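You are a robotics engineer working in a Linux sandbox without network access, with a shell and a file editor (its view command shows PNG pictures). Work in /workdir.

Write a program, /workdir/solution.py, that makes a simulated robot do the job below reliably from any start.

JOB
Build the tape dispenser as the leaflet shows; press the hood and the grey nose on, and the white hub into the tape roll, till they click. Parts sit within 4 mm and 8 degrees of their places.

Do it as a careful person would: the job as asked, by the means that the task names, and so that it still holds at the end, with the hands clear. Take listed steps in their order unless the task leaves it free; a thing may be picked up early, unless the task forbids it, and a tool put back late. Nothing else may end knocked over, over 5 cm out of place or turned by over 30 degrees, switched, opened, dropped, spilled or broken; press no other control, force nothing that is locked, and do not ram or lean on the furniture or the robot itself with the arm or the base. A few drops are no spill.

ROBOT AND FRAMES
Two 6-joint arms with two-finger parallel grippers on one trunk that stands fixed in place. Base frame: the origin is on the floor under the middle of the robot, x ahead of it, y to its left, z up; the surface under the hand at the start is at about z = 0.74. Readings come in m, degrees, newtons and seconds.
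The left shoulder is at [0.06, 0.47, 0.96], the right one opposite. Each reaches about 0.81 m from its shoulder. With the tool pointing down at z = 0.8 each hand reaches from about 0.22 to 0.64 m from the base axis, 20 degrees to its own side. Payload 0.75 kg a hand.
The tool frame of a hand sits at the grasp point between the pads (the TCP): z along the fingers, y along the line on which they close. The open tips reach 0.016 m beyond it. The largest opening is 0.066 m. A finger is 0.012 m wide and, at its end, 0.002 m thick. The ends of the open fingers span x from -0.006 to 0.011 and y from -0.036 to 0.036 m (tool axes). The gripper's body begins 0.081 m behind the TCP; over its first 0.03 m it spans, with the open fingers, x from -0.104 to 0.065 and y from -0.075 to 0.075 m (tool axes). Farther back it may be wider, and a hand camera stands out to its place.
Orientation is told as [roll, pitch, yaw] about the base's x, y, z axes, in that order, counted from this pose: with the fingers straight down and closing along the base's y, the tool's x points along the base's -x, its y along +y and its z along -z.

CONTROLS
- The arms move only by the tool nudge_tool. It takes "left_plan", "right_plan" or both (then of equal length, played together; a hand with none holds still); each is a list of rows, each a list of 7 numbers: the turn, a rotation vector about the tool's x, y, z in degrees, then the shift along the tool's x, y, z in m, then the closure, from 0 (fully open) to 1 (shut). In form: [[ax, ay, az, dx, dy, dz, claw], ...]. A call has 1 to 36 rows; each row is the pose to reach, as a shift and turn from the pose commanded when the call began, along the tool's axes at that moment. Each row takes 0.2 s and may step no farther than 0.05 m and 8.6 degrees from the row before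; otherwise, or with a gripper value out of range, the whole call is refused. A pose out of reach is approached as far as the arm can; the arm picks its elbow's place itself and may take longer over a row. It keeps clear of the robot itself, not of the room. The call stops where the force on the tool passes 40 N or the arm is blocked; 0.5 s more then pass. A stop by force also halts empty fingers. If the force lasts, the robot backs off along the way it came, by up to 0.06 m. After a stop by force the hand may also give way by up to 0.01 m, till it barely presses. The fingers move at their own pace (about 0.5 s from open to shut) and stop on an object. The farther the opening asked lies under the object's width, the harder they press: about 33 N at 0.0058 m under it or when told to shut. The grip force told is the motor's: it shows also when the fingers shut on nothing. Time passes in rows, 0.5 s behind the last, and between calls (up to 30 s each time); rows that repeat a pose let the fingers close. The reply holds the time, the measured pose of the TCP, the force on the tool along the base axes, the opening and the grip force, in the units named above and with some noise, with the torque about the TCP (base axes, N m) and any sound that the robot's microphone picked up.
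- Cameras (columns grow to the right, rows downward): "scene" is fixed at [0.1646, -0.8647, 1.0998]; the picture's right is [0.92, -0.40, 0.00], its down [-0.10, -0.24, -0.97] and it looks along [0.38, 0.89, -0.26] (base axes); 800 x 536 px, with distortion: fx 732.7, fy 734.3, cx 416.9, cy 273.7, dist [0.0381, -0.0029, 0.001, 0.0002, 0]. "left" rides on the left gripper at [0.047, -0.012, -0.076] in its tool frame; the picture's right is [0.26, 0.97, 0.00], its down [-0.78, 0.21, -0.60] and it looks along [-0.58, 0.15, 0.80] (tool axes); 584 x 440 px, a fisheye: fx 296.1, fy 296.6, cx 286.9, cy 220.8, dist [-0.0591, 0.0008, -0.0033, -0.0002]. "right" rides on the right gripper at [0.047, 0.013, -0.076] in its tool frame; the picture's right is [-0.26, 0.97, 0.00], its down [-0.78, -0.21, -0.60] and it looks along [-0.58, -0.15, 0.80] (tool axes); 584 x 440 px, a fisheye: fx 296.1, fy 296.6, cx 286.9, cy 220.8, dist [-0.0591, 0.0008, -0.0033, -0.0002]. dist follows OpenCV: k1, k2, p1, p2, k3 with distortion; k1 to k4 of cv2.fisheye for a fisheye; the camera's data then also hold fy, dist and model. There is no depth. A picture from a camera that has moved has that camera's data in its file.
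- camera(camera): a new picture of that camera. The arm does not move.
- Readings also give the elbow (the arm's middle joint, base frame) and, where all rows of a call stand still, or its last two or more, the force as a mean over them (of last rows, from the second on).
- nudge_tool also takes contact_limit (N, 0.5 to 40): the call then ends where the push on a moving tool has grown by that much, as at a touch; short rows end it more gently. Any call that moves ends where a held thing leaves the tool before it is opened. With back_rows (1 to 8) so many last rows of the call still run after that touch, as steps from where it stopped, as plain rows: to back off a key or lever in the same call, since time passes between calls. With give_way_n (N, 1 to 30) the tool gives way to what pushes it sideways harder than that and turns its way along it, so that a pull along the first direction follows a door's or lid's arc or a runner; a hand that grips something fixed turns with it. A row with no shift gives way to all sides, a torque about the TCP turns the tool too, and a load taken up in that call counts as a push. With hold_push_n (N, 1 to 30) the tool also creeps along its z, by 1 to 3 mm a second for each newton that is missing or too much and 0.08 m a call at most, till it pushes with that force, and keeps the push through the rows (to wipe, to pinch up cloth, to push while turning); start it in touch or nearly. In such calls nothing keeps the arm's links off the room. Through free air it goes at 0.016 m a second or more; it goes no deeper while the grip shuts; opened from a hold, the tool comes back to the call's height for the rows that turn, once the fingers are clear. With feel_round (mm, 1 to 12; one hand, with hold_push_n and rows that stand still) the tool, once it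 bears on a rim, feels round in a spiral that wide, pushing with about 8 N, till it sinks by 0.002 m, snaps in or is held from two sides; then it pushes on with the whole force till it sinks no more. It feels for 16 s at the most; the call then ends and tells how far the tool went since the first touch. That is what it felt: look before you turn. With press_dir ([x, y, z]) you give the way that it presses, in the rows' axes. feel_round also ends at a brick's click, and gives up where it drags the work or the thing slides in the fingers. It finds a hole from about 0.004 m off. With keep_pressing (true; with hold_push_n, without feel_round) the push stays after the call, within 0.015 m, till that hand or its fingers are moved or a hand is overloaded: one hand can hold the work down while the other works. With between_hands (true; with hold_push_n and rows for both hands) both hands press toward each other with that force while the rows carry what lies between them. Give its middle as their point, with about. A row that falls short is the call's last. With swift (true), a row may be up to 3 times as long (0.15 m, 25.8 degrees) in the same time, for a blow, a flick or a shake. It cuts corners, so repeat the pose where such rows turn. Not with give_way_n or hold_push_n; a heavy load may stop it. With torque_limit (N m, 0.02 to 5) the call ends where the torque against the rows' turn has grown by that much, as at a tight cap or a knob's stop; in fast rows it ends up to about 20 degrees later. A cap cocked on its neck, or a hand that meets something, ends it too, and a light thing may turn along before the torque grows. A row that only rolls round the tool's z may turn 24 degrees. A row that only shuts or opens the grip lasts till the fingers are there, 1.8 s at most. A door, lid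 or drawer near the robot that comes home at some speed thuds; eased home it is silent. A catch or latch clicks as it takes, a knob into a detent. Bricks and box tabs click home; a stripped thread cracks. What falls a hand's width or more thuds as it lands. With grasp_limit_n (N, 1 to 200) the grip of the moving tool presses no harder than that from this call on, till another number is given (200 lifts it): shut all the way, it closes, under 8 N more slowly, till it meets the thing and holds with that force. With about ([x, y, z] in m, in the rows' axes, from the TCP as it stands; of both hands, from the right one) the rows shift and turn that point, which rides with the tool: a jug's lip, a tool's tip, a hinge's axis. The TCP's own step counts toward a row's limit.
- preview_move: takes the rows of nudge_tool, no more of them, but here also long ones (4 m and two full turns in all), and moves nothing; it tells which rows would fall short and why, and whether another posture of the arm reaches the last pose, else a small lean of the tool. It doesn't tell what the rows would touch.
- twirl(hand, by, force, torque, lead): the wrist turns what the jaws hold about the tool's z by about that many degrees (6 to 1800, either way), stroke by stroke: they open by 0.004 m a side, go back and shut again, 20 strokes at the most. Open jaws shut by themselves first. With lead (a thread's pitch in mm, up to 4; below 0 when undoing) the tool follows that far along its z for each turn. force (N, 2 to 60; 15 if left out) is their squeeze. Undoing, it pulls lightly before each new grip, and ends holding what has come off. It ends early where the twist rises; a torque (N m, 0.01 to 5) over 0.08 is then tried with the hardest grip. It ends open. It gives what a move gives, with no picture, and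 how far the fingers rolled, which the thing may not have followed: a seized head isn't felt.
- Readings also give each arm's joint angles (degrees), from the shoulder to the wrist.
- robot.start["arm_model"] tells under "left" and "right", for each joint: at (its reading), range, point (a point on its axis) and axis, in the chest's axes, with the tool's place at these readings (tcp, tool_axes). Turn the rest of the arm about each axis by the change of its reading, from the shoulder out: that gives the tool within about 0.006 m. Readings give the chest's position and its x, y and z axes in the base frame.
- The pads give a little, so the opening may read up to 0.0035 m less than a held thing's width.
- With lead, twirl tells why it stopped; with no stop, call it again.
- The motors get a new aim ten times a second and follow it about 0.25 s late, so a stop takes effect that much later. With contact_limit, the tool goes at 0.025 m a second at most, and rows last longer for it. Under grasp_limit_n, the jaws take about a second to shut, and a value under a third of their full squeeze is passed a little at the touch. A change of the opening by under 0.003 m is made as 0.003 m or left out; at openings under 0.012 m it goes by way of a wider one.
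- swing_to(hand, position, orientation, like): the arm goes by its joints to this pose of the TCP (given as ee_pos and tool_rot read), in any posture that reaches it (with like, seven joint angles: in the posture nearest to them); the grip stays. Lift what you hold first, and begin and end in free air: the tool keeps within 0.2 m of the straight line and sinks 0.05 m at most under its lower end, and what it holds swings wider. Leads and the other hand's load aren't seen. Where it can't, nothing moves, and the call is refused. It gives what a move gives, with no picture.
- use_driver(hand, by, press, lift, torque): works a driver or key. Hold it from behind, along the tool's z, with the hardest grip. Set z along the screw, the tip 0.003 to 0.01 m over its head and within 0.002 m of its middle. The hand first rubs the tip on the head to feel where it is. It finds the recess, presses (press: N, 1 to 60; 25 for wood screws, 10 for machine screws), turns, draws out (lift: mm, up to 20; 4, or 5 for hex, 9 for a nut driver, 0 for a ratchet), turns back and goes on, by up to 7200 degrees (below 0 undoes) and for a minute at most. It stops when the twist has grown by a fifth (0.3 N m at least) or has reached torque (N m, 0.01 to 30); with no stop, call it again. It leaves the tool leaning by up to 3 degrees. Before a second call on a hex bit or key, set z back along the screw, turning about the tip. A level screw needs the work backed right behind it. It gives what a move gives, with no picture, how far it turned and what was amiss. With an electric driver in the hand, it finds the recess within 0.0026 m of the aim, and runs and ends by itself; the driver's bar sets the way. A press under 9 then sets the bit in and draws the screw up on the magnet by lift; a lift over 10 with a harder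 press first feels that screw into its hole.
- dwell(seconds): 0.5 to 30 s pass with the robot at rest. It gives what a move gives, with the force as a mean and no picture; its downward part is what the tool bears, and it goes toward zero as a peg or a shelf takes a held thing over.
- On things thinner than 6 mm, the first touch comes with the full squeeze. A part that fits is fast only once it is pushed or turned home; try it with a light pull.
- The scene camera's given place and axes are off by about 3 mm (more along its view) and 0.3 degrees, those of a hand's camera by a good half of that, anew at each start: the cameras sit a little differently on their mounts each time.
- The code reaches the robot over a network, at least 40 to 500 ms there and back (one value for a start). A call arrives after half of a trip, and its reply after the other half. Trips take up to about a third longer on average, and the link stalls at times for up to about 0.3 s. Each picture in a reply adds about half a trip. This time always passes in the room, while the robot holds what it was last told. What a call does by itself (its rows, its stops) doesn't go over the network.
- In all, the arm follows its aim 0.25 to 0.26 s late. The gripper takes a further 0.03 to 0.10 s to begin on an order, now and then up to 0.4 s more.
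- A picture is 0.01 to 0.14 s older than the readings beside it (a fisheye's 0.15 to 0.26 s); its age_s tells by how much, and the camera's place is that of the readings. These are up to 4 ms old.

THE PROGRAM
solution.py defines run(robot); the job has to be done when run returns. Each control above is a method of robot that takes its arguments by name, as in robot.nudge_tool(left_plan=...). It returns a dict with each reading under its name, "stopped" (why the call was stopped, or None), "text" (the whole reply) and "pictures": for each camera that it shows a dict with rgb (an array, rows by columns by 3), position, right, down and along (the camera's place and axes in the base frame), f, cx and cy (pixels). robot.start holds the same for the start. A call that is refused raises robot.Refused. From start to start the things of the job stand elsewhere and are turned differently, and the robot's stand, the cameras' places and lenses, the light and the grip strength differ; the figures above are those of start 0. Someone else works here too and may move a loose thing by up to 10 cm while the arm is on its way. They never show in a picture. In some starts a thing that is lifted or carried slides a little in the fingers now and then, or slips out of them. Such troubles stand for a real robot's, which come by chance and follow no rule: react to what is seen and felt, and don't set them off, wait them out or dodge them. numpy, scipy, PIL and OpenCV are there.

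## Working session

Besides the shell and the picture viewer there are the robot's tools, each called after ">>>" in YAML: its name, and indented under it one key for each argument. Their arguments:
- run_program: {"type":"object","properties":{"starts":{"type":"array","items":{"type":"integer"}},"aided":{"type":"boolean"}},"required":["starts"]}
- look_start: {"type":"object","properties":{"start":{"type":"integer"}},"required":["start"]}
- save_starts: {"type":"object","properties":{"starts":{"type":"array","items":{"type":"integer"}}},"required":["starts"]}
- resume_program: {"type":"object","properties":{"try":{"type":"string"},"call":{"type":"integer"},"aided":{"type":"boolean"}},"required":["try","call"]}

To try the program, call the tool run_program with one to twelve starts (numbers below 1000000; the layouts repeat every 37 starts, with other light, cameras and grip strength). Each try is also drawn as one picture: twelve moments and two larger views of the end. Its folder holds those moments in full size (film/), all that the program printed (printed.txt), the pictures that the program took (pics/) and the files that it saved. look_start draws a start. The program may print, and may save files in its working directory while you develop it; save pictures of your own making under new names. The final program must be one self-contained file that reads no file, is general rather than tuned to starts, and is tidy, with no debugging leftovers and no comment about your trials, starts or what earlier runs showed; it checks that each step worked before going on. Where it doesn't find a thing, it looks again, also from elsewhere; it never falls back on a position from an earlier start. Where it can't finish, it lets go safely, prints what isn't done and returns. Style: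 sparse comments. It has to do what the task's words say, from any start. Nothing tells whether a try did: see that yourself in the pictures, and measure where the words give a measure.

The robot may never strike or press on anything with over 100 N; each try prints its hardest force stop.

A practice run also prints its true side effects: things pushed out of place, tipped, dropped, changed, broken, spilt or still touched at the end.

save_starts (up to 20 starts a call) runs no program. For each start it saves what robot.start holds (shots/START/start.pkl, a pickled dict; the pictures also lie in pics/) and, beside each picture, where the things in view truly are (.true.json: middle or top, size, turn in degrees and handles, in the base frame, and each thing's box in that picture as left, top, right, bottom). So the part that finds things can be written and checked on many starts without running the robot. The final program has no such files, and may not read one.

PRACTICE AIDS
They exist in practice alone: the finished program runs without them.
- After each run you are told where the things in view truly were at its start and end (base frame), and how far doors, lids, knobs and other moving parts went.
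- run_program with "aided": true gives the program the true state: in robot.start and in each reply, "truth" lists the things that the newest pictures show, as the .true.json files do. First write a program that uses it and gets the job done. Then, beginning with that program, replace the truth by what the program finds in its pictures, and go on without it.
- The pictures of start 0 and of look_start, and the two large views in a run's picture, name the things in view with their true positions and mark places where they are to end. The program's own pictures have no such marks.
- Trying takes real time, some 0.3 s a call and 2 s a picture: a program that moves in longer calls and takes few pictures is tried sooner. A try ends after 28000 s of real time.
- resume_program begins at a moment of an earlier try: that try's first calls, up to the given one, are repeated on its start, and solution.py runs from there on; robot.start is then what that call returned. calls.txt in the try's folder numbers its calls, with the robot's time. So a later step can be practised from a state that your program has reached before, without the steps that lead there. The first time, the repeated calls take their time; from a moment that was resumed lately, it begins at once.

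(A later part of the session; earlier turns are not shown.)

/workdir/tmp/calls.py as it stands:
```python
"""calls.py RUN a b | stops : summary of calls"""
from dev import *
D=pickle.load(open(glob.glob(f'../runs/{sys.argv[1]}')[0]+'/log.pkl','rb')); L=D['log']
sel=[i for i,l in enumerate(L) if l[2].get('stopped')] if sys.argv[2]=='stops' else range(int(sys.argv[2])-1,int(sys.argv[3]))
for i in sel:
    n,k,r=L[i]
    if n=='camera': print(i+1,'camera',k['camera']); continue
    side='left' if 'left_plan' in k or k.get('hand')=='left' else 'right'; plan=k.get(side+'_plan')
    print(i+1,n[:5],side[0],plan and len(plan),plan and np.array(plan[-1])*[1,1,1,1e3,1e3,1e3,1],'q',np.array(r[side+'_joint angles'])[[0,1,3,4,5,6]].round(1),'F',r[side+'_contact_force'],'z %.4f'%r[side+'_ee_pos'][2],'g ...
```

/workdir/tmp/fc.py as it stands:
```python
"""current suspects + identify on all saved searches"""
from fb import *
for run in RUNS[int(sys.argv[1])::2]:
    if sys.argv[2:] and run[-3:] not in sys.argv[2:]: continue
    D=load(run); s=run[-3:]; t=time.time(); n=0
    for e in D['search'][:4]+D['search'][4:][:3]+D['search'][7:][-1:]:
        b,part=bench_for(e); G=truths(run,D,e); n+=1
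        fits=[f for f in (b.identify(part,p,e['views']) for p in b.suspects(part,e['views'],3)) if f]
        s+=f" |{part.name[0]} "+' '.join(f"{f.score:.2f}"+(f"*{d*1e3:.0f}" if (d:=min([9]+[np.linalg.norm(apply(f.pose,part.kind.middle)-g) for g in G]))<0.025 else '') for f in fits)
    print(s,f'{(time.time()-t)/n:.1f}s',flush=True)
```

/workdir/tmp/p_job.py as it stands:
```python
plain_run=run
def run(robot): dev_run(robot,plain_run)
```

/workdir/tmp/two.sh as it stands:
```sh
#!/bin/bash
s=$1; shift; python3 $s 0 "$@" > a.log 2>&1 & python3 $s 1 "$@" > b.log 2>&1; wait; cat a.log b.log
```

```bash
cd /workdir/runs && for d in 015* 016* 017* 018* 019*; do awk -v d=$d '/ route /{p=$2; if($2=="side")p="plate"; if($3=="with")p="wheel"} /SLID/{s=s" "p":"$6$7","$8","$9","$10","$11} /fallen/{s=s" FALL-"p} END{if(s)print d,s}' $d/trace.txt | sed 's/\[//g' | cut -c1-260; done
```

```text
015_start0  weight:-1.57-1.2,0.04,1.98,-6.19,2.62] weight:-0.84-0.86,2.15,3.89,0.7,2.78] weight:-0.36-0.62,2.53,-0.27,3.26,-0.17] weight:-0.33-0.46,1.91,-0.91,-1.,-0.24] hub:1.25,-0.31,-0.19,0.39,6.32 hub:-1.460.17,0.16,-0.69,-5.49,-0.
015_start1  FALL-weight weight:-3.33.69,3.71,-1.24,-3.33,0.52] weight:0.68,-0.02,0.04,0.58,4.47 nose:-1.34,0.21,-1.7,0.72,-14.95 nose:-2.35-0.58,-0.23,-0.04,13.6,0.32] nose:3.58,0.23,-5.54,-2.12,14.54 roller:-0.47-0.03,0.28,-0.09,2.51,-0.52] plate:-0.870.51,2.
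015_start13  nose:-0.71.01,4.3,0.35,5.4,0.17] nose:0.38,-0.45,-0.78,-0.85,0.41 hub:-0.50.2,0.05,1.67,3.16,0.01]
015_start16  weight:-0.880.46,0.94,0.95,0.33,0.58] roller:0.27,0.14,-0.81,-0.06,-1.15 hub:-0.45-0.14,-0.61,0.42,2.28,0.38]
015_start23  weight:0.13,0.06,-0.2,-0.02,-2. roller:-0.03-0.07,-0.04,-0.17,-0.29,0.93]
015_start26  weight:-0.450.22,0.19,-0.49,-1.68,-1.29] weight:-1.06-0.9,1.44,1.96,-3.85,0.77] nose:-0.740.01,1.1,-0.25,8.38,-0.03] nose:-0.41-0.12,1.04,-0.46,-2.05,0.2
015_start28  weight:-0.580.05,1.03,-2.94,0.84,-0.85] FALL-weight weight:0.2,0.16,0.37,-1.09,0.14 nose:0.37,-0.34,0.58,-0.87,4.69 roller:-0.4-0.01,0.85,-0.03,-2.,-0.34] plate:-3.360.15,5.33,0.4,-0.43,0.4
015_start6  weight:-2.99-0.65,2.44,-0.8,3.8,0.49] weight:0.35,-0.8,0.15,4.76,-11.89 weight:-0.54-0.21,1.2,0.25,-2.16,-0.31] weight:-0.44-0.44,1.72,1.65,-0.17,0.9 nose:2.5,0.02,-3.03,0.8,6.2 roller:0.09,-0.14,-0.3,-0.65,-0.99
018_start113  weight:0.75,0.63,-1.06,-2.91,2.25
018_start114  nose:-1.360.27,1.48,1.12,-2.66,-0.04] nose:-0.40.12,0.55,-0.42,5.72,-0.53] nose:-1.310.17,1.23,0.58,-2.53,0.06] nose:-1.050.18,1.04,-0.01,-2.22,-0.25] nose:-0.960.1,0.94,0.6,-1.96,0.23] plate:-2.180.25,5.08,-0.89,0.15,-0.03]
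018_start116  weight:-0.43-0.48,2.16,-0.16,0.91,0.01] weight:0.33,0.54,-2.08,-0.5,-2. nose:0.59,-0.14,-1.51,0.12,-1.44 nose:3.32,0.17,-2.74,1.02,-12.37 nose:-2.330.58,-1.11,-2.15,-3.94,-0.9 nose:3.44,-0.28,-5.45,0.36,5.67 nose:0.9,-0.09,-1.95,0.16,-1.35 nose:-
018_start118  weight:0.34,0.22,0.08,-1.16,3.27 weight:-1.05-0.92,2.09,1.54,-2.26,0.86] nose:2.,0.15,-0.96,-1.79,6.19 roller:0.26,-0.2,-0.54,-0.09,0.04
018_start119  nose:-1.270.07,0.27,0.63,-6.66,-0.06] nose:1.42,-0.75,0.05,2.17,-3.3 plate:-4.48-0.06,8.09,0.57,-0.21,-0.02]
018_start120  weight:0.45,0.37,-1.57,-0.25,0.54 weight:-0.59-0.68,1.74,1.59,-0.85,0.65] plate:0.02,0.44,2.99,0.3,1.49
018_start122  weight:3.55,0.29,-1.63,-0.35,18.36 hood:-0.710.08,4.15,-0.05,-0.18,-0.01] nose:-0.960.01,1.27,-0.14,-1.74,-0.48] nose:-0.990.1,3.78,0.69,-3.15,0.14]
018_start129  nose:-1.58,0.1,-1.88,-0.69,-12.44 nose:-0.65-0.09,0.56,-0.47,-2.03,-0.23] nose:1.55,-0.11,-0.86,0.06,14. nose:0.76,-0.11,-0.06,0.26,3.43 roller:-0.40.05,-0.03,-0.56,-1.34,0.43]
018_start135  weight:-1.27-0.36,5.52,-0.88,5.04,-0.06]
018_start140  weight:5.79,-0.2,4.36,0.18,-3.57 weight:-1.280.18,1.24,0.71,-3.62,-0.01] weight:-1.430.27,1.75,-0.33,-3.71,0.36] nose:-3.41-0.65,6.61,-0.47,8.11,0.06] nose:-1.8-0.,4.06,-0.15,0.64,-0.04] nose:0.52,0.14,-2.68,-2.08,-0.85 nose:-2.49,-0.21,-1.14,1.3
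018_start147  weight:-0.25-0.25,1.93,-0.23,4.89,-0.15] plate:-0.130.1,0.24,0.09,-0.61,-0.09]
019_start153  hub:-0.640.26,-0.3,1.06,3.04,0.23]
019_start160  roller:-0.10.23,1.09,-0.18,3.46,0.75] plate:-1.21-0.09,2.91,0.03,-0.3,0.1 hub:-0.47-0.11,-0.22,0.05,2.67,-0.09]
019_start162  roller:0.23,-0.1,-0.54,-0.17,3.84 plate:-1.270.68,4.03,0.99,2.25,-0.14] plate:0.81,-0.63,-3.9,-0.51,-2.14 plate:-0.880.9,4.7,0.48,2.3,0.07] hub:-0.350.17,-0.54,0.82,2.09,-0.11]
019_start163  FALL-weight weight:0.34,0.03,0.49,-0.21,2.46 FALL-weight weight:2.78,-0.01,5.3,-0.49,0.5 weight:-0.550.58,0.66,-2.25,-0.3,-1.56] hood:-0.290.01,6.54,-0.27,-1.98,-0.04] nose:-2.480.07,1.32,-1.27,-3.05,0.17] nose:0.05,0.04,0.14,-0.14,-0.92
019_start165  roller:-0.030.,0.46,0.12,3.67,-1.02] plate:-1.420.24,1.52,0.18,-1.12,0.36]
019_start167  weight:-0.22-0.25,1.09,0.11,-0.43,-0.1 weight:2.34,0.11,2.04,-0.58,-0.81 hood:-2.4-0.01,4.65,0.71,1.54,0.21]
019_start169  weight:1.07,-0.09,1.83,0.21,-0.75 weight:1.12,-0.18,1.19,0.37,-1.99 weight:-1.78-0.28,0.58,1.03,-4.92,0.61] hood:-1.46-0.09,4.62,0.28,0.19,0.18] plate:-2.360.23,5.89,-0.75,0.1,0.18] plate:-2.08-0.14,5.77,0.01,0.22,0.25]
019_start170  roller:0.22,-0.19,-0.54,-0.27,-0.01
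019_start173  weight:-0.31-0.79,2.48,0.28,3.,0.98] weight:-0.-0.01,0.12,-0.15,0.43,0.12] weight:0.01,-0.01,0.12,-0.18,0.59
019_start175  nose:-0.290.17,-0.94,0.56,4.3,1.01] nose:0.86,0.08,-0.62,-0.51,-2.14 roller:-0.43-0.18,0.91,0.25,-1.45,-1.13]
019_start179  roller:-0.480.11,0.68,-0.09,1.15,0.11] plate:-0.690.97,4.14,0.53,1.82,-0.36]awk: fatal: cannot open file `016_start1/trace.txt' for reading: No such file or directory
awk: fatal: cannot open file `017_start16/trace.txt' for reading: No such file or directory
```

```bash
cd /workdir && cp -r src versions/v6 && ./build.sh tmp/rec.py tmp/p_job.py
```

```text
2265 solution.py
```

>>> run_program:
  starts: [210,186,219,220,218,217,203,214,187,194,205,209]

```text
start 210: the program ran to its end; ended at 568 s after 338 calls; force stops 0; side effects: none; picture: runs/020_start210/film.png
truly, at the start (base frame, m): side plate middle [0.486, 0.2, 0.792], turned -90.0 degrees; iron weight middle [0.615, -0.229, 0.763], turned 91.0 degrees; side plate middle [0.534, 0.2, 0.792], turned -90.0 degrees; iron weight middle [0.53, -0.27, 0.769], turned -90.0 degrees; guide roller middle [0.38, -0.086, 0.76], turned -90.0 degrees; tape hub middle [0.385, 0.05, 0.778], turned -90.0 degrees; weight hood middle [0.457, -0.334, 0.77], turned 164.0 degrees; grey tape nose middle [0.365, -0.352, 0.753], turned -96.0 degrees; new tape roll middle [0.385, 0.19, 0.779], turned -90.0 degrees; dispenser work board middle [0.46, -0.02, 0.758], turned -90.0 degrees; dispenser base middle [0.5, -0.02, 0.76], turned -90.0 degrees
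truly, at the end (base frame, m): side plate middle [0.48, 0.022, 0.796], turned -90.0 degrees; side plate middle [0.519, 0.022, 0.796], turned -90.0 degrees; guide roller middle [0.499, -0.058, 0.805], turned -90.0 degrees; tape hub middle [0.501, 0.022, 0.824], turned -87.0 degrees; weight hood middle [0.5, -0.075, 0.792], turned -90.0 degrees; grey tape nose middle [0.5, -0.093, 0.81], turned -90.0 degrees; new tape roll middle [0.501, 0.022, 0.824], turned 92.0 degrees; bright steel tab middle [0.625, -0.481, 0.764], turned -90.0 degrees; black plastic sleeve middle [0.625, -0.517, 0.761], turned -90.0 degrees
The tape dispenser is built.

start 186: the program ran to its end; ended at 777 s after 404 calls; force stops 1, the hardest at 40 N; side effects: none; picture: runs/020_start186/film.png
truly, at the start (base frame, m): side plate middle [0.486, 0.3, 0.792], turned -90.0 degrees; iron weight middle [0.576, 0.018, 0.767], turned -178.0 degrees; side plate middle [0.534, 0.3, 0.792], turned -90.0 degrees; iron weight middle [0.618, -0.136, 0.763], turned 75.0 degrees; guide roller middle [0.38, 0.014, 0.76], turned -90.0 degrees; tape hub middle [0.385, 0.15, 0.778], turned -90.0 degrees; weight hood middle [0.429, -0.184, 0.77], turned 60.0 degrees; grey tape nose middle [0.506, -0.276, 0.748], turned 10.0 degrees; new tape roll middle [0.385, 0.29, 0.779], turned -90.0 degrees; dispenser work board middle [0.46, 0.08, 0.758], turned -90.0 degrees; dispenser base middle [0.5, 0.08, 0.76], turned -90.0 degrees; tape dispenser leaflet middle [0.78, 0.14, 0.873], turned -76.0 degrees
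truly, at the end (base frame, m): side plate middle [0.482, 0.12, 0.796], turned 91.0 degrees; side plate middle [0.52, 0.12, 0.796], turned -89.0 degrees; guide roller middle [0.503, 0.039, 0.805], turned -89.0 degrees; tape hub middle [0.502, 0.12, 0.824], turned 91.0 degrees; weight hood middle [0.502, 0.023, 0.792], turned -89.0 degrees; grey tape nose middle [0.502, 0.005, 0.81], turned -89.0 degrees; new tape roll middle [0.502, 0.12, 0.824], turned 91.0 degrees; rusty reject tab middle [0.625, -0.453, 0.764], turned -90.0 degrees; bright steel tab middle [0.625, -0.489, 0.764], turned -90.0 degrees; black plastic sleeve middle [0.625, -0.417, 0.761], turned -90.0 degrees
Trying again, as the left arm was stopped on its way.
The tape dispenser is built.

start 219: the program ran to its end; ended at 564 s after 332 calls; force stops 0; side effects: none; picture: runs/020_start219/film.png
truly, at the start (base frame, m): side plate middle [0.486, 0.15, 0.792], turned -90.0 degrees; iron weight middle [0.621, -0.151, 0.762], turned -77.0 degrees; side plate middle [0.534, 0.15, 0.792], turned -90.0 degrees; iron weight middle [0.549, -0.375, 0.767], turned -110.0 degrees; guide roller middle [0.38, -0.135, 0.76], turned -90.0 degrees; tape hub middle [0.385, 0.0, 0.778], turned -90.0 degrees; weight hood middle [0.446, -0.242, 0.77], turned 33.0 degrees; grey tape nose middle [0.286, -0.247, 0.748], turned -36.0 degrees; new tape roll middle [0.385, 0.14, 0.779], turned -90.0 degrees; dispenser base middle [0.5, -0.07, 0.76], turned -90.0 degrees; dispenser work board middle [0.46, -0.07, 0.758], turned -90.0 degrees
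truly, at the end (base frame, m): side plate middle [0.482, -0.027, 0.796], turned -90.0 degrees; side plate middle [0.52, -0.027, 0.796], turned -90.0 degrees; guide roller middle [0.501, -0.108, 0.805], turned -90.0 degrees; tape hub middle [0.5, -0.028, 0.824], turned 90.0 degrees; weight hood middle [0.501, -0.124, 0.792], turned -90.0 degrees; grey tape nose middle [0.501, -0.142, 0.81], turned -90.0 degrees; new tape roll middle [0.5, -0.028, 0.824], turned 90.0 degrees; bright steel tab middle [0.625, -0.531, 0.764], turned -90.0 degrees
The tape dispenser is built.

start 220: the program ran to its end; ended at 662 s after 348 calls; force stops 0; side effects: none; picture: runs/020_start220/film.png
truly, at the start (base frame, m): side plate middle [0.486, 0.2, 0.792], turned -90.0 degrees; iron weight middle [0.589, -0.272, 0.767], turned -50.0 degrees; side plate middle [0.534, 0.2, 0.792], turned -90.0 degrees; iron weight middle [0.631, -0.19, 0.752], turned 41.0 degrees; guide roller middle [0.38, -0.085, 0.76], turned -90.0 degrees; tape hub middle [0.385, 0.05, 0.778], turned -90.0 degrees; weight hood middle [0.348, -0.343, 0.768], turned -29.0 degrees; grey tape nose middle [0.288, -0.216, 0.748], turned 179.0 degrees; new tape roll middle [0.385, 0.19, 0.779], turned -90.0 degrees; dispenser work board middle [0.46, -0.02, 0.758], turned -90.0 degrees; dispenser base middle [0.5, -0.02, 0.76], turned -90.0 degrees
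truly, at the end (base frame, m): side plate middle [0.482, 0.021, 0.796], turned -90.0 degrees; side plate middle [0.52, 0.022, 0.796], turned -90.0 degrees; guide roller middle [0.499, -0.058, 0.805], turned -90.0 degrees; tape hub middle [0.5, 0.022, 0.824], turned 91.0 degrees; weight hood middle [0.501, -0.074, 0.792], turned -90.0 degrees; grey tape nose middle [0.501, -0.092, 0.81], turned -89.0 degrees; new tape roll middle [0.5, 0.022, 0.824], turned 91.0 degrees
The tape dispenser is built.

start 218: the program ran to its end; ended at 669 s after 354 calls; force stops 0; side effects: none; picture: runs/020_start218/film.png
truly, at the start (base frame, m): side plate middle [0.486, 0.2, 0.792], turned -90.0 degrees; iron weight middle [0.548, -0.332, 0.767], turned -41.0 degrees; side plate middle [0.534, 0.2, 0.792], turned -90.0 degrees; iron weight middle [0.618, -0.31, 0.758], turned 18.0 degrees; guide roller middle [0.38, -0.086, 0.76], turned -90.0 degrees; tape hub middle [0.385, 0.05, 0.778], turned -90.0 degrees; weight hood middle [0.461, -0.314, 0.77], turned 144.0 degrees; grey tape nose middle [0.331, -0.253, 0.757], turned 176.0 degrees; new tape roll middle [0.385, 0.19, 0.779], turned -90.0 degrees; dispenser base middle [0.5, -0.02, 0.76], turned -90.0 degrees; dispenser work board middle [0.46, -0.02, 0.758], turned -90.0 degrees; tape dispenser leaflet middle [0.771, 0.11, 0.873], turned -86.0 degrees
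truly, at the end (base frame, m): side plate middle [0.48, 0.02, 0.796], turned -90.0 degrees; side plate middle [0.519, 0.02, 0.796], turned -90.0 degrees; guide roller middle [0.501, -0.06, 0.806], turned -90.0 degrees; tape hub middle [0.497, 0.02, 0.824], turned 88.0 degrees; weight hood middle [0.499, -0.076, 0.792], turned -90.0 degrees; grey tape nose middle [0.499, -0.094, 0.81], turned -90.0 degrees; new tape roll middle [0.497, 0.02, 0.824], turned 88.0 degrees
The tape dispenser is built.

start 217: the program ran to its end; ended at 650 s after 321 calls; force stops 0; side effects: none; picture: runs/020_start217/film.png
truly, at the start (base frame, m): side plate middle [0.486, 0.3, 0.792], turned -90.0 degrees; iron weight middle [0.633, -0.089, 0.752], turned 10.0 degrees; side plate middle [0.534, 0.3, 0.792], turned -90.0 degrees; iron weight middle [0.595, 0.042, 0.767], turned -56.0 degrees; guide roller middle [0.38, 0.015, 0.76], turned -90.0 degrees; tape hub middle [0.385, 0.15, 0.778], turned -90.0 degrees; weight hood middle [0.307, -0.097, 0.768], turned 13.0 degrees; grey tape nose middle [0.389, -0.181, 0.757], turned -86.0 degrees; new tape roll middle [0.385, 0.29, 0.779], turned -90.0 degrees; dispenser work board middle [0.46, 0.08, 0.758], turned -90.0 degrees; dispenser base middle [0.5, 0.08, 0.76], turned -90.0 degrees; tape dispenser leaflet middle [0.771, 0.064, 0.873], turned -81.0 degrees
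truly, at the end (base frame, m): side plate middle [0.48, 0.123, 0.796], turned -90.0 degrees; side plate middle [0.518, 0.124, 0.796], turned -90.0 degrees; guide roller middle [0.498, 0.044, 0.805], turned -90.0 degrees; tape hub middle [0.498, 0.123, 0.824], turned 91.0 degrees; weight hood middle [0.499, 0.027, 0.792], turned -90.0 degrees; grey tape nose middle [0.499, 0.009, 0.81], turned -89.0 degrees; new tape roll middle [0.498, 0.123, 0.824], turned 91.0 degrees; bright steel tab middle [0.625, -0.489, 0.764], turned -90.0 degrees; rusty reject tab middle [0.625, -0.453, 0.764], turned -90.0 degrees; black plastic sleeve middle [0.625, -0.417, 0.761], turned -90.0 degrees; bright steel tab middle [0.625, -0.381, 0.764], turned -90.0 degrees
The tape dispenser is built.

start 203: the program ran to its end; ended at 690 s after 380 calls; force stops 2, the hardest at 40 N; side effects: none; picture: runs/020_start203/film.png
truly, at the start (base frame, m): side plate middle [0.536, 0.25, 0.792], turned -90.0 degrees; iron weight middle [0.676, -0.142, 0.752], turned 1.0 degrees; side plate middle [0.584, 0.25, 0.792], turned -90.0 degrees; iron weight middle [0.632, -0.063, 0.767], turned -80.0 degrees; guide roller middle [0.43, -0.035, 0.76], turned -90.0 degrees; tape hub middle [0.435, 0.1, 0.778], turned -90.0 degrees; weight hood middle [0.427, -0.19, 0.77], turned 103.0 degrees; grey tape nose middle [0.348, -0.186, 0.748], turned 22.0 degrees; new tape roll middle [0.435, 0.24, 0.779], turned -90.0 degrees; dispenser work board middle [0.51, 0.03, 0.758], turned -90.0 degrees; dispenser base middle [0.55, 0.03, 0.76], turned -90.0 degrees
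truly, at the end (base frame, m): side plate middle [0.532, 0.071, 0.796], turned -90.0 degrees; side plate middle [0.57, 0.071, 0.796], turned -90.0 degrees; guide roller middle [0.552, -0.009, 0.805], turned -90.0 degrees; tape hub middle [0.551, 0.071, 0.824], turned 90.0 degrees; weight hood middle [0.552, -0.024, 0.792], turned -90.0 degrees; grey tape nose middle [0.552, -0.042, 0.81], turned -90.0 degrees; new tape roll middle [0.551, 0.071, 0.824], turned 90.0 degrees
Trying again, as the right arm was stopped on its way.
Trying again, as the hood is not where it was.
The tape dispenser is built.

start 214: the program ran to its end; ended at 1276 s after 296 calls; force stops 0; side effects: none; picture: runs/020_start214/film.png
truly, at the start (base frame, m): side plate middle [0.536, 0.25, 0.792], turned -90.0 degrees; iron weight middle [0.634, -0.083, 0.767], turned 158.0 degrees; side plate middle [0.584, 0.25, 0.792], turned -90.0 degrees; iron weight middle [0.683, -0.151, 0.752], turned 29.0 degrees; guide roller middle [0.43, -0.035, 0.76], turned -90.0 degrees; tape hub middle [0.435, 0.1, 0.778], turned -90.0 degrees; weight hood middle [0.374, -0.234, 0.77], turned -66.0 degrees; grey tape nose middle [0.57, -0.355, 0.748], turned 115.0 degrees; new tape roll middle [0.435, 0.24, 0.779], turned -90.0 degrees; dispenser work board middle [0.51, 0.03, 0.758], turned -90.0 degrees; dispenser base middle [0.55, 0.03, 0.76], turned -90.0 degrees
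truly, at the end (base frame, m): side plate middle [0.536, 0.25, 0.792], turned -90.0 degrees; side plate middle [0.584, 0.25, 0.792], turned -90.0 degrees; guide roller middle [0.43, -0.036, 0.76], turned -90.0 degrees; tape hub middle [0.435, 0.1, 0.778], turned -90.0 degrees; weight hood middle [0.374, -0.234, 0.77], turned -66.0 degrees; grey tape nose middle [0.57, -0.355, 0.748], turned 115.0 degrees; new tape roll middle [0.435, 0.24, 0.779], turned -90.0 degrees
 seats
           ~~~~~~~~~~~~~~~~^^^^^^^^^^^^^^^^^^^^^^^^^^^^^^^^^^^^^^^^^^^^^^^^^^^^^^^^^^^^^^^^^^^^^^^^^^^^^^^^^^^
  File "solution.py", line 1904, in find
    raise Failure(f"the {part.name} is not to be found")
<run_path>.Failure: the weight is not to be found
Stopping, as the weight is not to be found.
Not done: fitting the weight, fitting the hood, fitting the nose, fitting the roller, fitting the side plate,

start 187: the program ran to its end; ended at 792 s after 375 calls; force stops 0; side effects: none; picture: runs/020_start187/film.png
truly, at the start (base frame, m): side plate middle [0.536, 0.15, 0.792], turned -90.0 degrees; iron weight middle [0.607, -0.406, 0.758], turned 102.0 degrees; side plate middle [0.584, 0.15, 0.792], turned -90.0 degrees; iron weight middle [0.621, -0.21, 0.767], turned -35.0 degrees; guide roller middle [0.43, -0.135, 0.76], turned -90.0 degrees; tape hub middle [0.435, 0.0, 0.778], turned -90.0 degrees; weight hood middle [0.499, -0.311, 0.77], turned 168.0 degrees; grey tape nose middle [0.374, -0.131, 0.757], turned 0.0 degrees; new tape roll middle [0.435, 0.14, 0.779], turned -90.0 degrees; dispenser work board middle [0.51, -0.07, 0.758], turned -90.0 degrees; dispenser base middle [0.55, -0.07, 0.76], turned -90.0 degrees
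truly, at the end (base frame, m): side plate middle [0.532, -0.029, 0.796], turned -90.0 degrees; side plate middle [0.57, -0.029, 0.796], turned -90.0 degrees; guide roller middle [0.549, -0.109, 0.805], turned -90.0 degrees; tape hub middle [0.551, -0.03, 0.824], turned 90.0 degrees; weight hood middle [0.551, -0.125, 0.792], turned -90.0 degrees; grey tape nose middle [0.551, -0.143, 0.81], turned -90.0 degrees; new tape roll middle [0.551, -0.03, 0.824], turned 90.0 degrees
Trying again, as the right arm was stopped on its way.
The weight has fallen.
The tape dispenser is built.

start 194: the program ran to its end; ended at 731 s after 389 calls; force stops 1, the hardest at 40 N; side effects: none; picture: runs/020_start194/film.png
truly, at the start (base frame, m): side plate middle [0.536, 0.2, 0.792], turned -90.0 degrees; iron weight middle [0.631, -0.228, 0.767], turned -31.0 degrees; side plate middle [0.584, 0.2, 0.792], turned -90.0 degrees; iron weight middle [0.644, -0.296, 0.767], turned -19.0 degrees; guide roller middle [0.43, -0.085, 0.76], turned -90.0 degrees; tape hub middle [0.435, 0.05, 0.778], turned -90.0 degrees; weight hood middle [0.5, -0.262, 0.77], turned 99.0 degrees; grey tape nose middle [0.401, -0.177, 0.757], turned -33.0 degrees; new tape roll middle [0.435, 0.19, 0.779], turned -90.0 degrees; dispenser work board middle [0.51, -0.02, 0.758], turned -90.0 degrees; dispenser base middle [0.55, -0.02, 0.76], turned -90.0 degrees
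truly, at the end (base frame, m): side plate middle [0.532, 0.022, 0.796], turned -90.0 degrees; side plate middle [0.569, 0.022, 0.796], turned -90.0 degrees; guide roller middle [0.55, -0.058, 0.805], turned -90.0 degrees; tape hub middle [0.551, 0.023, 0.824], turned 90.0 degrees; weight hood middle [0.551, -0.074, 0.792], turned -90.0 degrees; grey tape nose middle [0.551, -0.092, 0.81], turned -89.0 degrees; new tape roll middle [0.551, 0.023, 0.824], turned 90.0 degrees
Trying again, as the weight has slipped out.
The weight has fallen.
The tape dispenser is built.

start 205: the program ran to its end; ended at 656 s after 358 calls; force stops 0; side effects: none; picture: runs/020_start205/film.png
truly, at the start (base frame, m): side plate middle [0.536, 0.15, 0.792], turned -90.0 degrees; iron weight middle [0.638, -0.305, 0.767], turned -78.0 degrees; side plate middle [0.584, 0.15, 0.792], turned -90.0 degrees; iron weight middle [0.637, -0.128, 0.767], turned 102.0 degrees; guide roller middle [0.43, -0.135, 0.76], turned -90.0 degrees; tape hub middle [0.435, 0.0, 0.778], turned -90.0 degrees; weight hood middle [0.497, -0.25, 0.77], turned 36.0 degrees; grey tape nose middle [0.403, -0.181, 0.757], turned 94.0 degrees; new tape roll middle [0.435, 0.14, 0.779], turned -90.0 degrees; dispenser work board middle [0.51, -0.07, 0.758], turned -90.0 degrees; dispenser base middle [0.55, -0.07, 0.76], turned -90.0 degrees
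truly, at the end (base frame, m): side plate middle [0.533, -0.026, 0.796], turned -90.0 degrees; side plate middle [0.571, -0.026, 0.796], turned -90.0 degrees; guide roller middle [0.551, -0.106, 0.805], turned -90.0 degrees; tape hub middle [0.552, -0.025, 0.824], turned -90.0 degrees; weight hood middle [0.552, -0.122, 0.792], turned -90.0 degrees; grey tape nose middle [0.552, -0.14, 0.81], turned -89.0 degrees; new tape roll middle [0.552, -0.025, 0.824], turned -90.0 degrees
Trying again, as the left arm was stopped on its way.
The hub with the roll has fallen.
The tape dispenser is built.

start 209: the program ran to its end; ended at 949 s after 422 calls; force stops 0; side effects: none; picture: runs/020_start209/film.png
truly, at the start (base frame, m): side plate middle [0.536, 0.2, 0.792], turned -90.0 degrees; iron weight middle [0.644, -0.107, 0.767], turned 149.0 degrees; side plate middle [0.584, 0.2, 0.792], turned -90.0 degrees; iron weight middle [0.64, 0.065, 0.767], turned 146.0 degrees; guide roller middle [0.43, -0.085, 0.76], turned -90.0 degrees; tape hub middle [0.435, 0.05, 0.778], turned -90.0 degrees; weight hood middle [0.393, -0.306, 0.77], turned 83.0 degrees; grey tape nose middle [0.489, -0.129, 0.757], turned -102.0 degrees; new tape roll middle [0.435, 0.19, 0.779], turned -90.0 degrees; dispenser work board middle [0.51, -0.02, 0.758], turned -90.0 degrees; dispenser base middle [0.55, -0.02, 0.76], turned -90.0 degrees
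truly, at the end (base frame, m): side plate middle [0.532, 0.022, 0.796], turned -90.0 degrees; side plate middle [0.57, 0.021, 0.796], turned -90.0 degrees; guide roller middle [0.55, -0.059, 0.805], turned -90.0 degrees; tape hub middle [0.552, 0.022, 0.824], turned 90.0 degrees; weight hood middle [0.551, -0.075, 0.792], turned -90.0 degrees; grey tape nose middle [0.551, -0.093, 0.81], turned -90.0 degrees; new tape roll middle [0.552, 0.022, 0.824], turned 90.0 degrees
Trying again, as the left arm was stopped on its way.
The weight has fallen.
The tape dispenser is built.
```

```bash
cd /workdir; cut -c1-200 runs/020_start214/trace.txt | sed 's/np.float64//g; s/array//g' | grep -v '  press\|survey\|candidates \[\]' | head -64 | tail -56
```

```text
#34/p12   at grasp [-0.96  0.21 -0.63  0.04 -0.27 -0.2 ]
#36/p13   grip 0.74 148  [-0.01 -0.05 -1.06  0.42 -0.17 -0.07] loc 0.85 gap 0.0395
#38/p14   grip 0.87 146  [-0.07 -0.08  0.04 -0.08 -0.03  0.1 ] loc 0.85 gap 0.0395
#38/p14 weight route 2.1 1 [('right', 40, False, 'seat', 45)]
#42/p15   grip 0.81 181  [ 0.06  0.03 -0.15 -0.12 -0.18 -0.01] loc 0.66 gap 0.0395
#44/p16   grip 0.81 181  [ 0.19  0.06 -0.18 -0.06 -0.13 -0.16] loc 0.64 gap 0.0395
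#44/p16   hover [-0.72  0.09 16.32 -0.44  0.02  0.13] foot [0.75 0.09] servo [-0.82 -0.32 -1.58]
#45/p16   sunk [-1.02 -1.05  7.8  -0.26  0.1   0.19] [-0.2 -0.3  2.9] 
#46/p16   sunk [ 1.24  0.41  1.56  0.09 -0.39  0.5 ] [-5.41 -4.48  2.6 ] 
#49/p17   confirm 0.8 116 [ 1.42  0.05  0.02 -0.31 -0.19 -0.25] loc 0.66
#49/p17  seated [ 0.47 -0.28  0.02 -0.31 -0.19 -0.47] False
#55/p19  inspect weight 2 ((1.5), (0.34), 0.9, 316, ([   0.18,    0.16,   -0.2 , -166.95,   67.3 ,   -0.01]))
#55/p19 weight route 10.6 0 [('right', 24, False, 'board', 55), ('left', 40, False, 'seat', 45)]
#59/p20   confirm 0.96 130 [ 0.31  0.13 -0.01 -0.16 -0.11 -0.38] loc 0.74
#62/p21   at grasp [ 1.27 -1.    0.75  0.53 -0.08  0.35]
#64/p22   grip 0.83 138  [-0.04 -0.11 -0.89  1.19  0.12  0.36] loc 0.66 gap 0.0234
#66/p23   grip 0.84 118 SLID [ 0.03  0.1  -0.54  0.24 -0.53  0.26] loc 0.71 gap 0.0234
#66/p23 weight route 7.9 1 [('right', 24, False, 'board', 55), ('left', 40, False, 'seat', 45)]
#73/p24   grip 0.68 167 SLID [ 0.11  0.31 -0.7  -1.92  0.47 -1.25] loc 0.63 gap 0.0234
#78/p25   confirm 0.76 172 [ 0.21  1.12  0.15  0.01 -0.44 -0.36] loc 0.54
#78/p25 weight route 5.3 0 [('left', 40, False, 'seat', 45)]
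#82/p26   confirm 0.91 140 [ 0.73  0.02 -0.13 -0.04  0.4   0.65] loc 0.7
#85/p27   at grasp [-1.57  5.78 -4.36 -1.16 -0.09  0.26]
#89/p28   at grasp [-1.77 -0.61 -0.05  0.01 -0.07  0.25]
#91/p29   grip 0.84 181  [ 0.64  0.13 -0.97 -0.22 -0.31 -0.03] loc 0.71 gap 0.0395
#93/p30   grip 0.87 181  [-0.01  0.02  0.04 -0.01  0.1   0.05] loc 0.77 gap 0.0395
#93/p30 weight route 3.2 1 [('left', 40, False, 'seat', 45)]
Trying again, as the left arm was stopped on its way.
#96/p30 TROUBLE the left arm was stopped on its way
The weight has fallen.
#106/p32  inspect weight 2 ((0.17), (0.04), 0.1, 257, ([ -6.02,   4.42, -14.15,  -1.23, -82.89,   6.01]))
#107/p33 weight candidates [((0.22), 0.26, ([-188., -235.,   12.])), ((0.06), 0.24, ([-163.,  234.,   11.])), ((0.08), 0.13, ([-117.,  -59.,   20.]))]
#111/p34 weight candidates [((0.22), 0.26, ([-188., -235.,   12.])), ((0.06), 0.24, ([-163.,  234.,   11.])), ((0.07), 0.17, ([-82.,  49.,  53.]))]
#113/p35 weight candidates [((0.15), 0.16, ([-185., -235.,   12.])), ((0.01), 0.15, ([-167.,  232.,   18.])), ((0.07), 0.17, ([-82.,  49.,  53.]))]
#115/p36 weight candidates [((-0.1), 0.16, ([-96., 231.,  19.])), ((0.31), 0.27, ([-53., 199.,  18.])), ((0.15), 0.16, ([-185., -235.,   12.]))]
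#119/p37 weight candidates [((0.05), 0.16, ([-84., 219.,  12.])), ((0.15), 0.16, ([-185., -235.,   12.])), ((0.03), 0.14, ([-170.,  228.,   20.]))]
#121/p38 weight candidates [((0.05), 0.16, ([-84., 219.,  12.])), ((0.15), 0.16, ([-185., -235.,   12.])), ((0.03), 0.14, ([-170.,  228.,   20.]))]
#124/p39 weight candidates [((0.19), 0.13, ([-100.,  201.,   20.])), ((0.15), 0.16, ([-185., -235.,   12.])), ((0.14), 0.21, ([-54., 210.,  20.]))]
#127/p40 weight candidates [((0.16), 0.18, ([-99., 201.,  22.])), ((0.19), 0.22, ([-54., 211.,  20.])), ((0.15), 0.16, ([-185., -235.,   12.]))]
#129/p41 weight candidates [((0.18), 0.18, ([-97., 202.,  21.])), ((0.15), 0.16, ([-185., -235.,   12.])), ((0.21), 0.18, ([-55., 199.,  20.]))]
#132/p42 weight candidates [((0.18), 0.18, ([-97., 202.,  21.])), ((0.15), 0.16, ([-185., -235.,   12.])), ((0.21), 0.18, ([-55., 199.,  20.]))]
#135/p43 weight candidates [((0.15), 0.16, ([-185., -235.,   12.])), ((0.17), 0.19, ([-96., 208.,  20.])), ((0.18), 0.14, ([-172., -240.,   45.]))]
#138/p44 weight candidates [((0.15), 0.16, ([-185., -235.,   12.])), ((0.17), 0.19, ([-96., 208.,  20.])), ((0.18), 0.14, ([-172., -240.,   45.]))]
#142/p45 weight candidates [((0.18), 0.18, ([-184., -240.,   11.])), ((-0.05), 0.14, ([ 60., 210.,  18.])), ((0.17), 0.19, ([-96., 208.,  20.]))]
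#144/p46 weight candidates [((0.18), 0.18, ([-184., -240.,   11.])), ((0.24), 0.5, ([ 54., 211.,  18.])), ((0.17), 0.19, ([-96., 212.,  20.]))]
#146/p47 weight candidates [((0.18), 0.18, ([-184., -240.,   11.])), ((0.17), 0.22, ([-55., 194.,  12.])), ((0.08), 0.32, ([ 50., 211.,  12.]))]
#147/p48 weight candidates [((0.13), 0.2, ([-123.,  184.,   12.])), ((0.22), 0.35, ([-177.,  192.,   20.])), ((0.22), 0.23, ([-188., -234.,   12.]))]
#150/p49 weight candidates [((0.22), 0.2, ([-191., -224.,   20.])), ((0.05), 0.15, ([-120.,  186.,   12.])), ((0.18), 0.26, ([-55., 201.,  18.]))]
#152/p50 weight candidates [((0.16), 0.28, ([-58., 198.,  19.])), ((0.05), 0.13, ([-97., 213.,  20.])), ((0.2), 0.23, ([-189., -224.,   20.]))]
#154/p51 weight candidates [((0.23), 0.26, ([-154., -297.,   12.])), ((0.16), 0.28, ([-58., 198.,  19.])), ((0.05), 0.13, ([-97., 213.,  20.]))]
#156/p52 weight candidates [((0.21), 0.16, ([-54., 196.,  20.])), ((0.23), 0.26, ([-154., -297.,   12.])), ((0.04), 0.15, ([-99., 212.,  22.]))]
#160/p53 weight candidates [((0.15), 0.2, ([-56., 205.,  18.])), ((0.23), 0.26, ([-154., -297.,   12.])), ((-0.01), 0.13, ([-96., 228.,  12.]))]
#162/p54 weight candidates [((0.15), 0.2, ([-56., 205.,  18.])), ((0.24), 0.22, ([-193., -224.,   18.])), ((-0.01), 0.13, ([-96., 228.,  12.]))]
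#164/p55 weight candidates [((0.24), 0.22, ([-193., -224.,   18.])), ((0.14), 0.16, ([-54., 191.,  19.])), ((0.22), 0.2, ([-172., -244.,   49.]))]
#167/p56 weight candidates [((0.24), 0.22, ([-193., -224.,   18.])), ((0.14), 0.22, ([-55., 200.,  22.])), ((0.22), 0.2, ([-172., -244.,   49.]))]
#169/p57 weight candidates [((0.24), 0.22, ([-193., -224.,   18.])), ((0.22), 0.2, ([-172., -244.,   49.])), ((0.22), 0.2, ([-53., 197.,  18.]))]
```

```bash
cd /workdir && cut -c1-180 runs/020_start205/trace.txt | sed 's/np.float64//g; s/array//g' | grep -v '  press\|survey' | tail -36; ls runs/020_start205/film
```

```text
#305/p100   grip 0.82 329  [-1.04 -0.15 -2.56  0.03  0.43 -0.11] loc 0.77 gap 0.0047
Trying again, as the left arm was stopped on its way.
#306/p100 TROUBLE the left arm was stopped on its way
The hub with the roll has fallen.
#312/p102  inspect hub with the roll 2 ((1.27), (0.49), 0.75, 908, ([ 1.56, -0.27, -4.12, -0.87,  0.49, 89.86]))
#312/p102 hub with the roll route 7.0 0 [('left', 6, False, 'air', 50), ('right', 17, False, 'seat', 60)]
#314/p103   confirm 0.79 389 [ 0.01 -0.11 -0.47 -0.4  -0.37 -0.  ] loc 0.75
#317/p104   at grasp [-1.31  1.53  0.05 -0.18 -0.01 -0.04]
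#321/p105   at grasp [-0.51  0.51 -0.4  -0.25  0.05  0.11]
#323/p106   grip 0.81 331  [-0.66 -0.3  -1.19  0.07  0.63  0.15] loc 0.73 gap 0.0047
#325/p107   grip 0.79 331  [-0.08  0.11 -0.12 -0.36  0.12  0.01] loc 0.79 gap 0.0047
#325/p107 hub with the roll route 7.0 1 [('left', 6, False, 'air', 50), ('right', 17, False, 'seat', 60)]
#327/p108   grip 0.78 333  [ 0.13  0.14  0.21  0.06 -0.25  0.01] loc 0.67 gap 0.0047
#329/p109   passing 0.62 346 [ 0.64  1.82 -0.78  0.35 -0.54  0.5 ] loc 0.68
#331/p110   passing 0.67 411 [-0.09 -1.04  1.05 -0.15 -0.53 -0.22] loc 0.65
#333/p111   passing 0.63 424 [-0.22 -0.02  0.27  0.04  0.26  0.23] loc 0.65
#337/p112   grip 0.56 415  [-0.2   0.23 -0.4   0.21  0.28 -0.27] loc 0.71 gap 0.0164
#338/p112 hub with the roll route 1.6 1 [('right', 17, False, 'seat', 50)]
#342/p113   grip 0.63 416  [ 0.53  0.25 -0.88  0.17  0.14  0.27] loc 0.58 gap 0.0164
#344/p114   grip 0.66 419  [ 0.09  0.04 -0.3   0.04  0.03  0.1 ] loc 0.56 gap 0.0164
#344/p114   hover [ 2.27  2.51 22.81 -0.    0.03 -0.49] foot [2.36 2.57] servo [1.58 1.38 3.71]
#346/p115   grip 0.66 417  [ 0.04  0.02 -0.11  0.02  0.01  0.03] loc 0.56 gap 0.0164
#346/p115   hover [ 1.76  1.84 20.93 -0.    0.21 -0.18] foot [1.64 1.86] servo [1.65 0.62 1.38]
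#348/p116   grip 0.67 420  [-0.04 -0.   -0.    0.01 -0.01  0.02] loc 0.56 gap 0.0164
#348/p116   hover [-0.9  -0.59 16.41 -0.    0.44 -0.01] foot [1.26 0.59] servo [-0.96 -1.56 -2.09]
#349/p116   sunk [-0.46  0.32  9.7  -0.    0.12  0.1 ] [-5.21 -3.89  3.8 ] 
#350/p116   sunk [ 0.05  0.75  1.63  0.   -0.14  0.06] [3.8  1.49 4.3 ] 
#353/p117   confirm 0.75 355 [-0.16  0.86  0.4  -0.    0.2   0.1 ] loc 0.58
#353/p117  seated [-0.21  0.49  0.4  -0.    0.2   0.19] False
#357/p119  review hood 0.65 456 [-0.14 -0.48  0.07  0.03 -0.35  0.06]
#357/p119  review nose 0.69 140 [ 0.78 -0.54 -0.1  -1.03 -0.4   1.1 ]
#357/p119  review roller 0.72 113 [0.51 0.24 0.27 0.   0.14 0.24]
#357/p119  review side plate 0.64 123 [0.07 0.3  0.06 0.42 0.34 0.03]
#357/p119  review side plate 0.68 208 [ 0.02  0.42 -0.85  0.14  0.01  0.14]
#357/p119  review hub with the roll 0.56 575 [ 0.03  0.65 -0.45 -0.   -0.19  0.48]
The tape dispenser is built.
00_0s.png
01_22s.png
02_49s.png
03_99s.png
04_131s.png
05_165s.png
06_209s.png
07_262s.png
08_332s.png
09_443s.png
10_553s.png
11_656s.png
```

```bash
cd /workdir/tmp && python3 rp.py 020_start214 93 97 104 106; python3 calls.py 020_start214 93 100 | cut -c1-250; grep -n "fallen" -B3 ../runs/020_start{187,194,209}/trace.txt | cut -c1-170
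```

```text
93 camera left
94 nudge l 5 [ -4.9    0.68  -4.39  43.04  13.39 -45.95   1.  ] q [ 65.5  42.2  71.8 -46.9  64.2 -72.7] F [4.8, -7.8, -11.1] z 0.8729 gap 0.0395  
95 nudge l 20 [  48.12  -27.41 -136.35   -7.42   15.85   81.51    1.  ] q [46.5 49.8 55.9  7.5 59.2 23.5] F [-15.8, 15.7, -0.8] z 0.8358 gap 0.0395  
96 nudge l 17 [  36.03   25.65 -108.5  -115.36   18.02  -66.45    1.  ] q [ 31.4  54.6  44.2  51.5  55.  100.4] F [-7.2, 3.5, -1.3] z 0.9205 gap 0.0  stopped in row 17 (left hand): the held thing left the tool;
97 nudge l 3 [0. 0. 0. 0. 0. 0. 1.] q [31.4 54.6 44.4 52.  55.  99.9] F [13.3, -8.3, 0.8] z 0.9202 gap 0.0  
98 swing l None None q [ 31.4  54.6  44.1  52.   55.2 100.1] F [-17.3, 8.8, -3.2] z 0.9225 gap 0.0  
99 nudge l 23 [ -43.44  -35.53   82.14 -171.11  265.74 -450.      1.  ] q [ -2.4 -27.  123.    5.   83.8  -1.7] F [12.3, -0.8, 2.5] z 1.0237 gap 0.0  
100 nudge r 19 [  14.96  -38.96 -135.16 -294.26  318.57   81.56    0.  ] q [  28.5   31.6   76.4   15.1   45.9 -117.9] F [-12.9, -8.1, 1.6] z 0.9164 gap 0.0655  
../runs/020_start187/trace.txt-32-#65/p21   grip 0.78 172 SLID [-0.45 -0.43  0.61 -0.78  1.27 -0.76] loc 0.79 gap 0.0396
../runs/020_start187/trace.txt-33-Trying again, as the right arm was stopped on its way.
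../runs/020_start187/trace.txt-34-#66/p21 TROUBLE the right arm was stopped on its way
../runs/020_start187/trace.txt:35:The weight has fallen.
--
../runs/020_start194/trace.txt-35-#75/p24   grip 0.49 120  [-0.82 -0.14  0.7  -1.07  0.78 -0.78] loc 0.69 gap 0.0396
../runs/020_start194/trace.txt-36-Trying again, as the weight has slipped out.
../runs/020_start194/trace.txt-37-#76/p24 TROUBLE the weight has slipped out
../runs/020_start194/trace.txt:38:The weight has fallen.
--
../runs/020_start209/trace.txt-18-#39/p13 weight route 4.6 1 [('left', 40, False, 'board', 40), ('right', 24, False, 'seat', 30)]
../runs/020_start209/trace.txt-19-Trying again, as the left arm was stopped on its way.
../runs/020_start209/trace.txt-20-#42/p13 TROUBLE the left arm was stopped on its way
../runs/020_start209/trace.txt:21:The weight has fallen.
```

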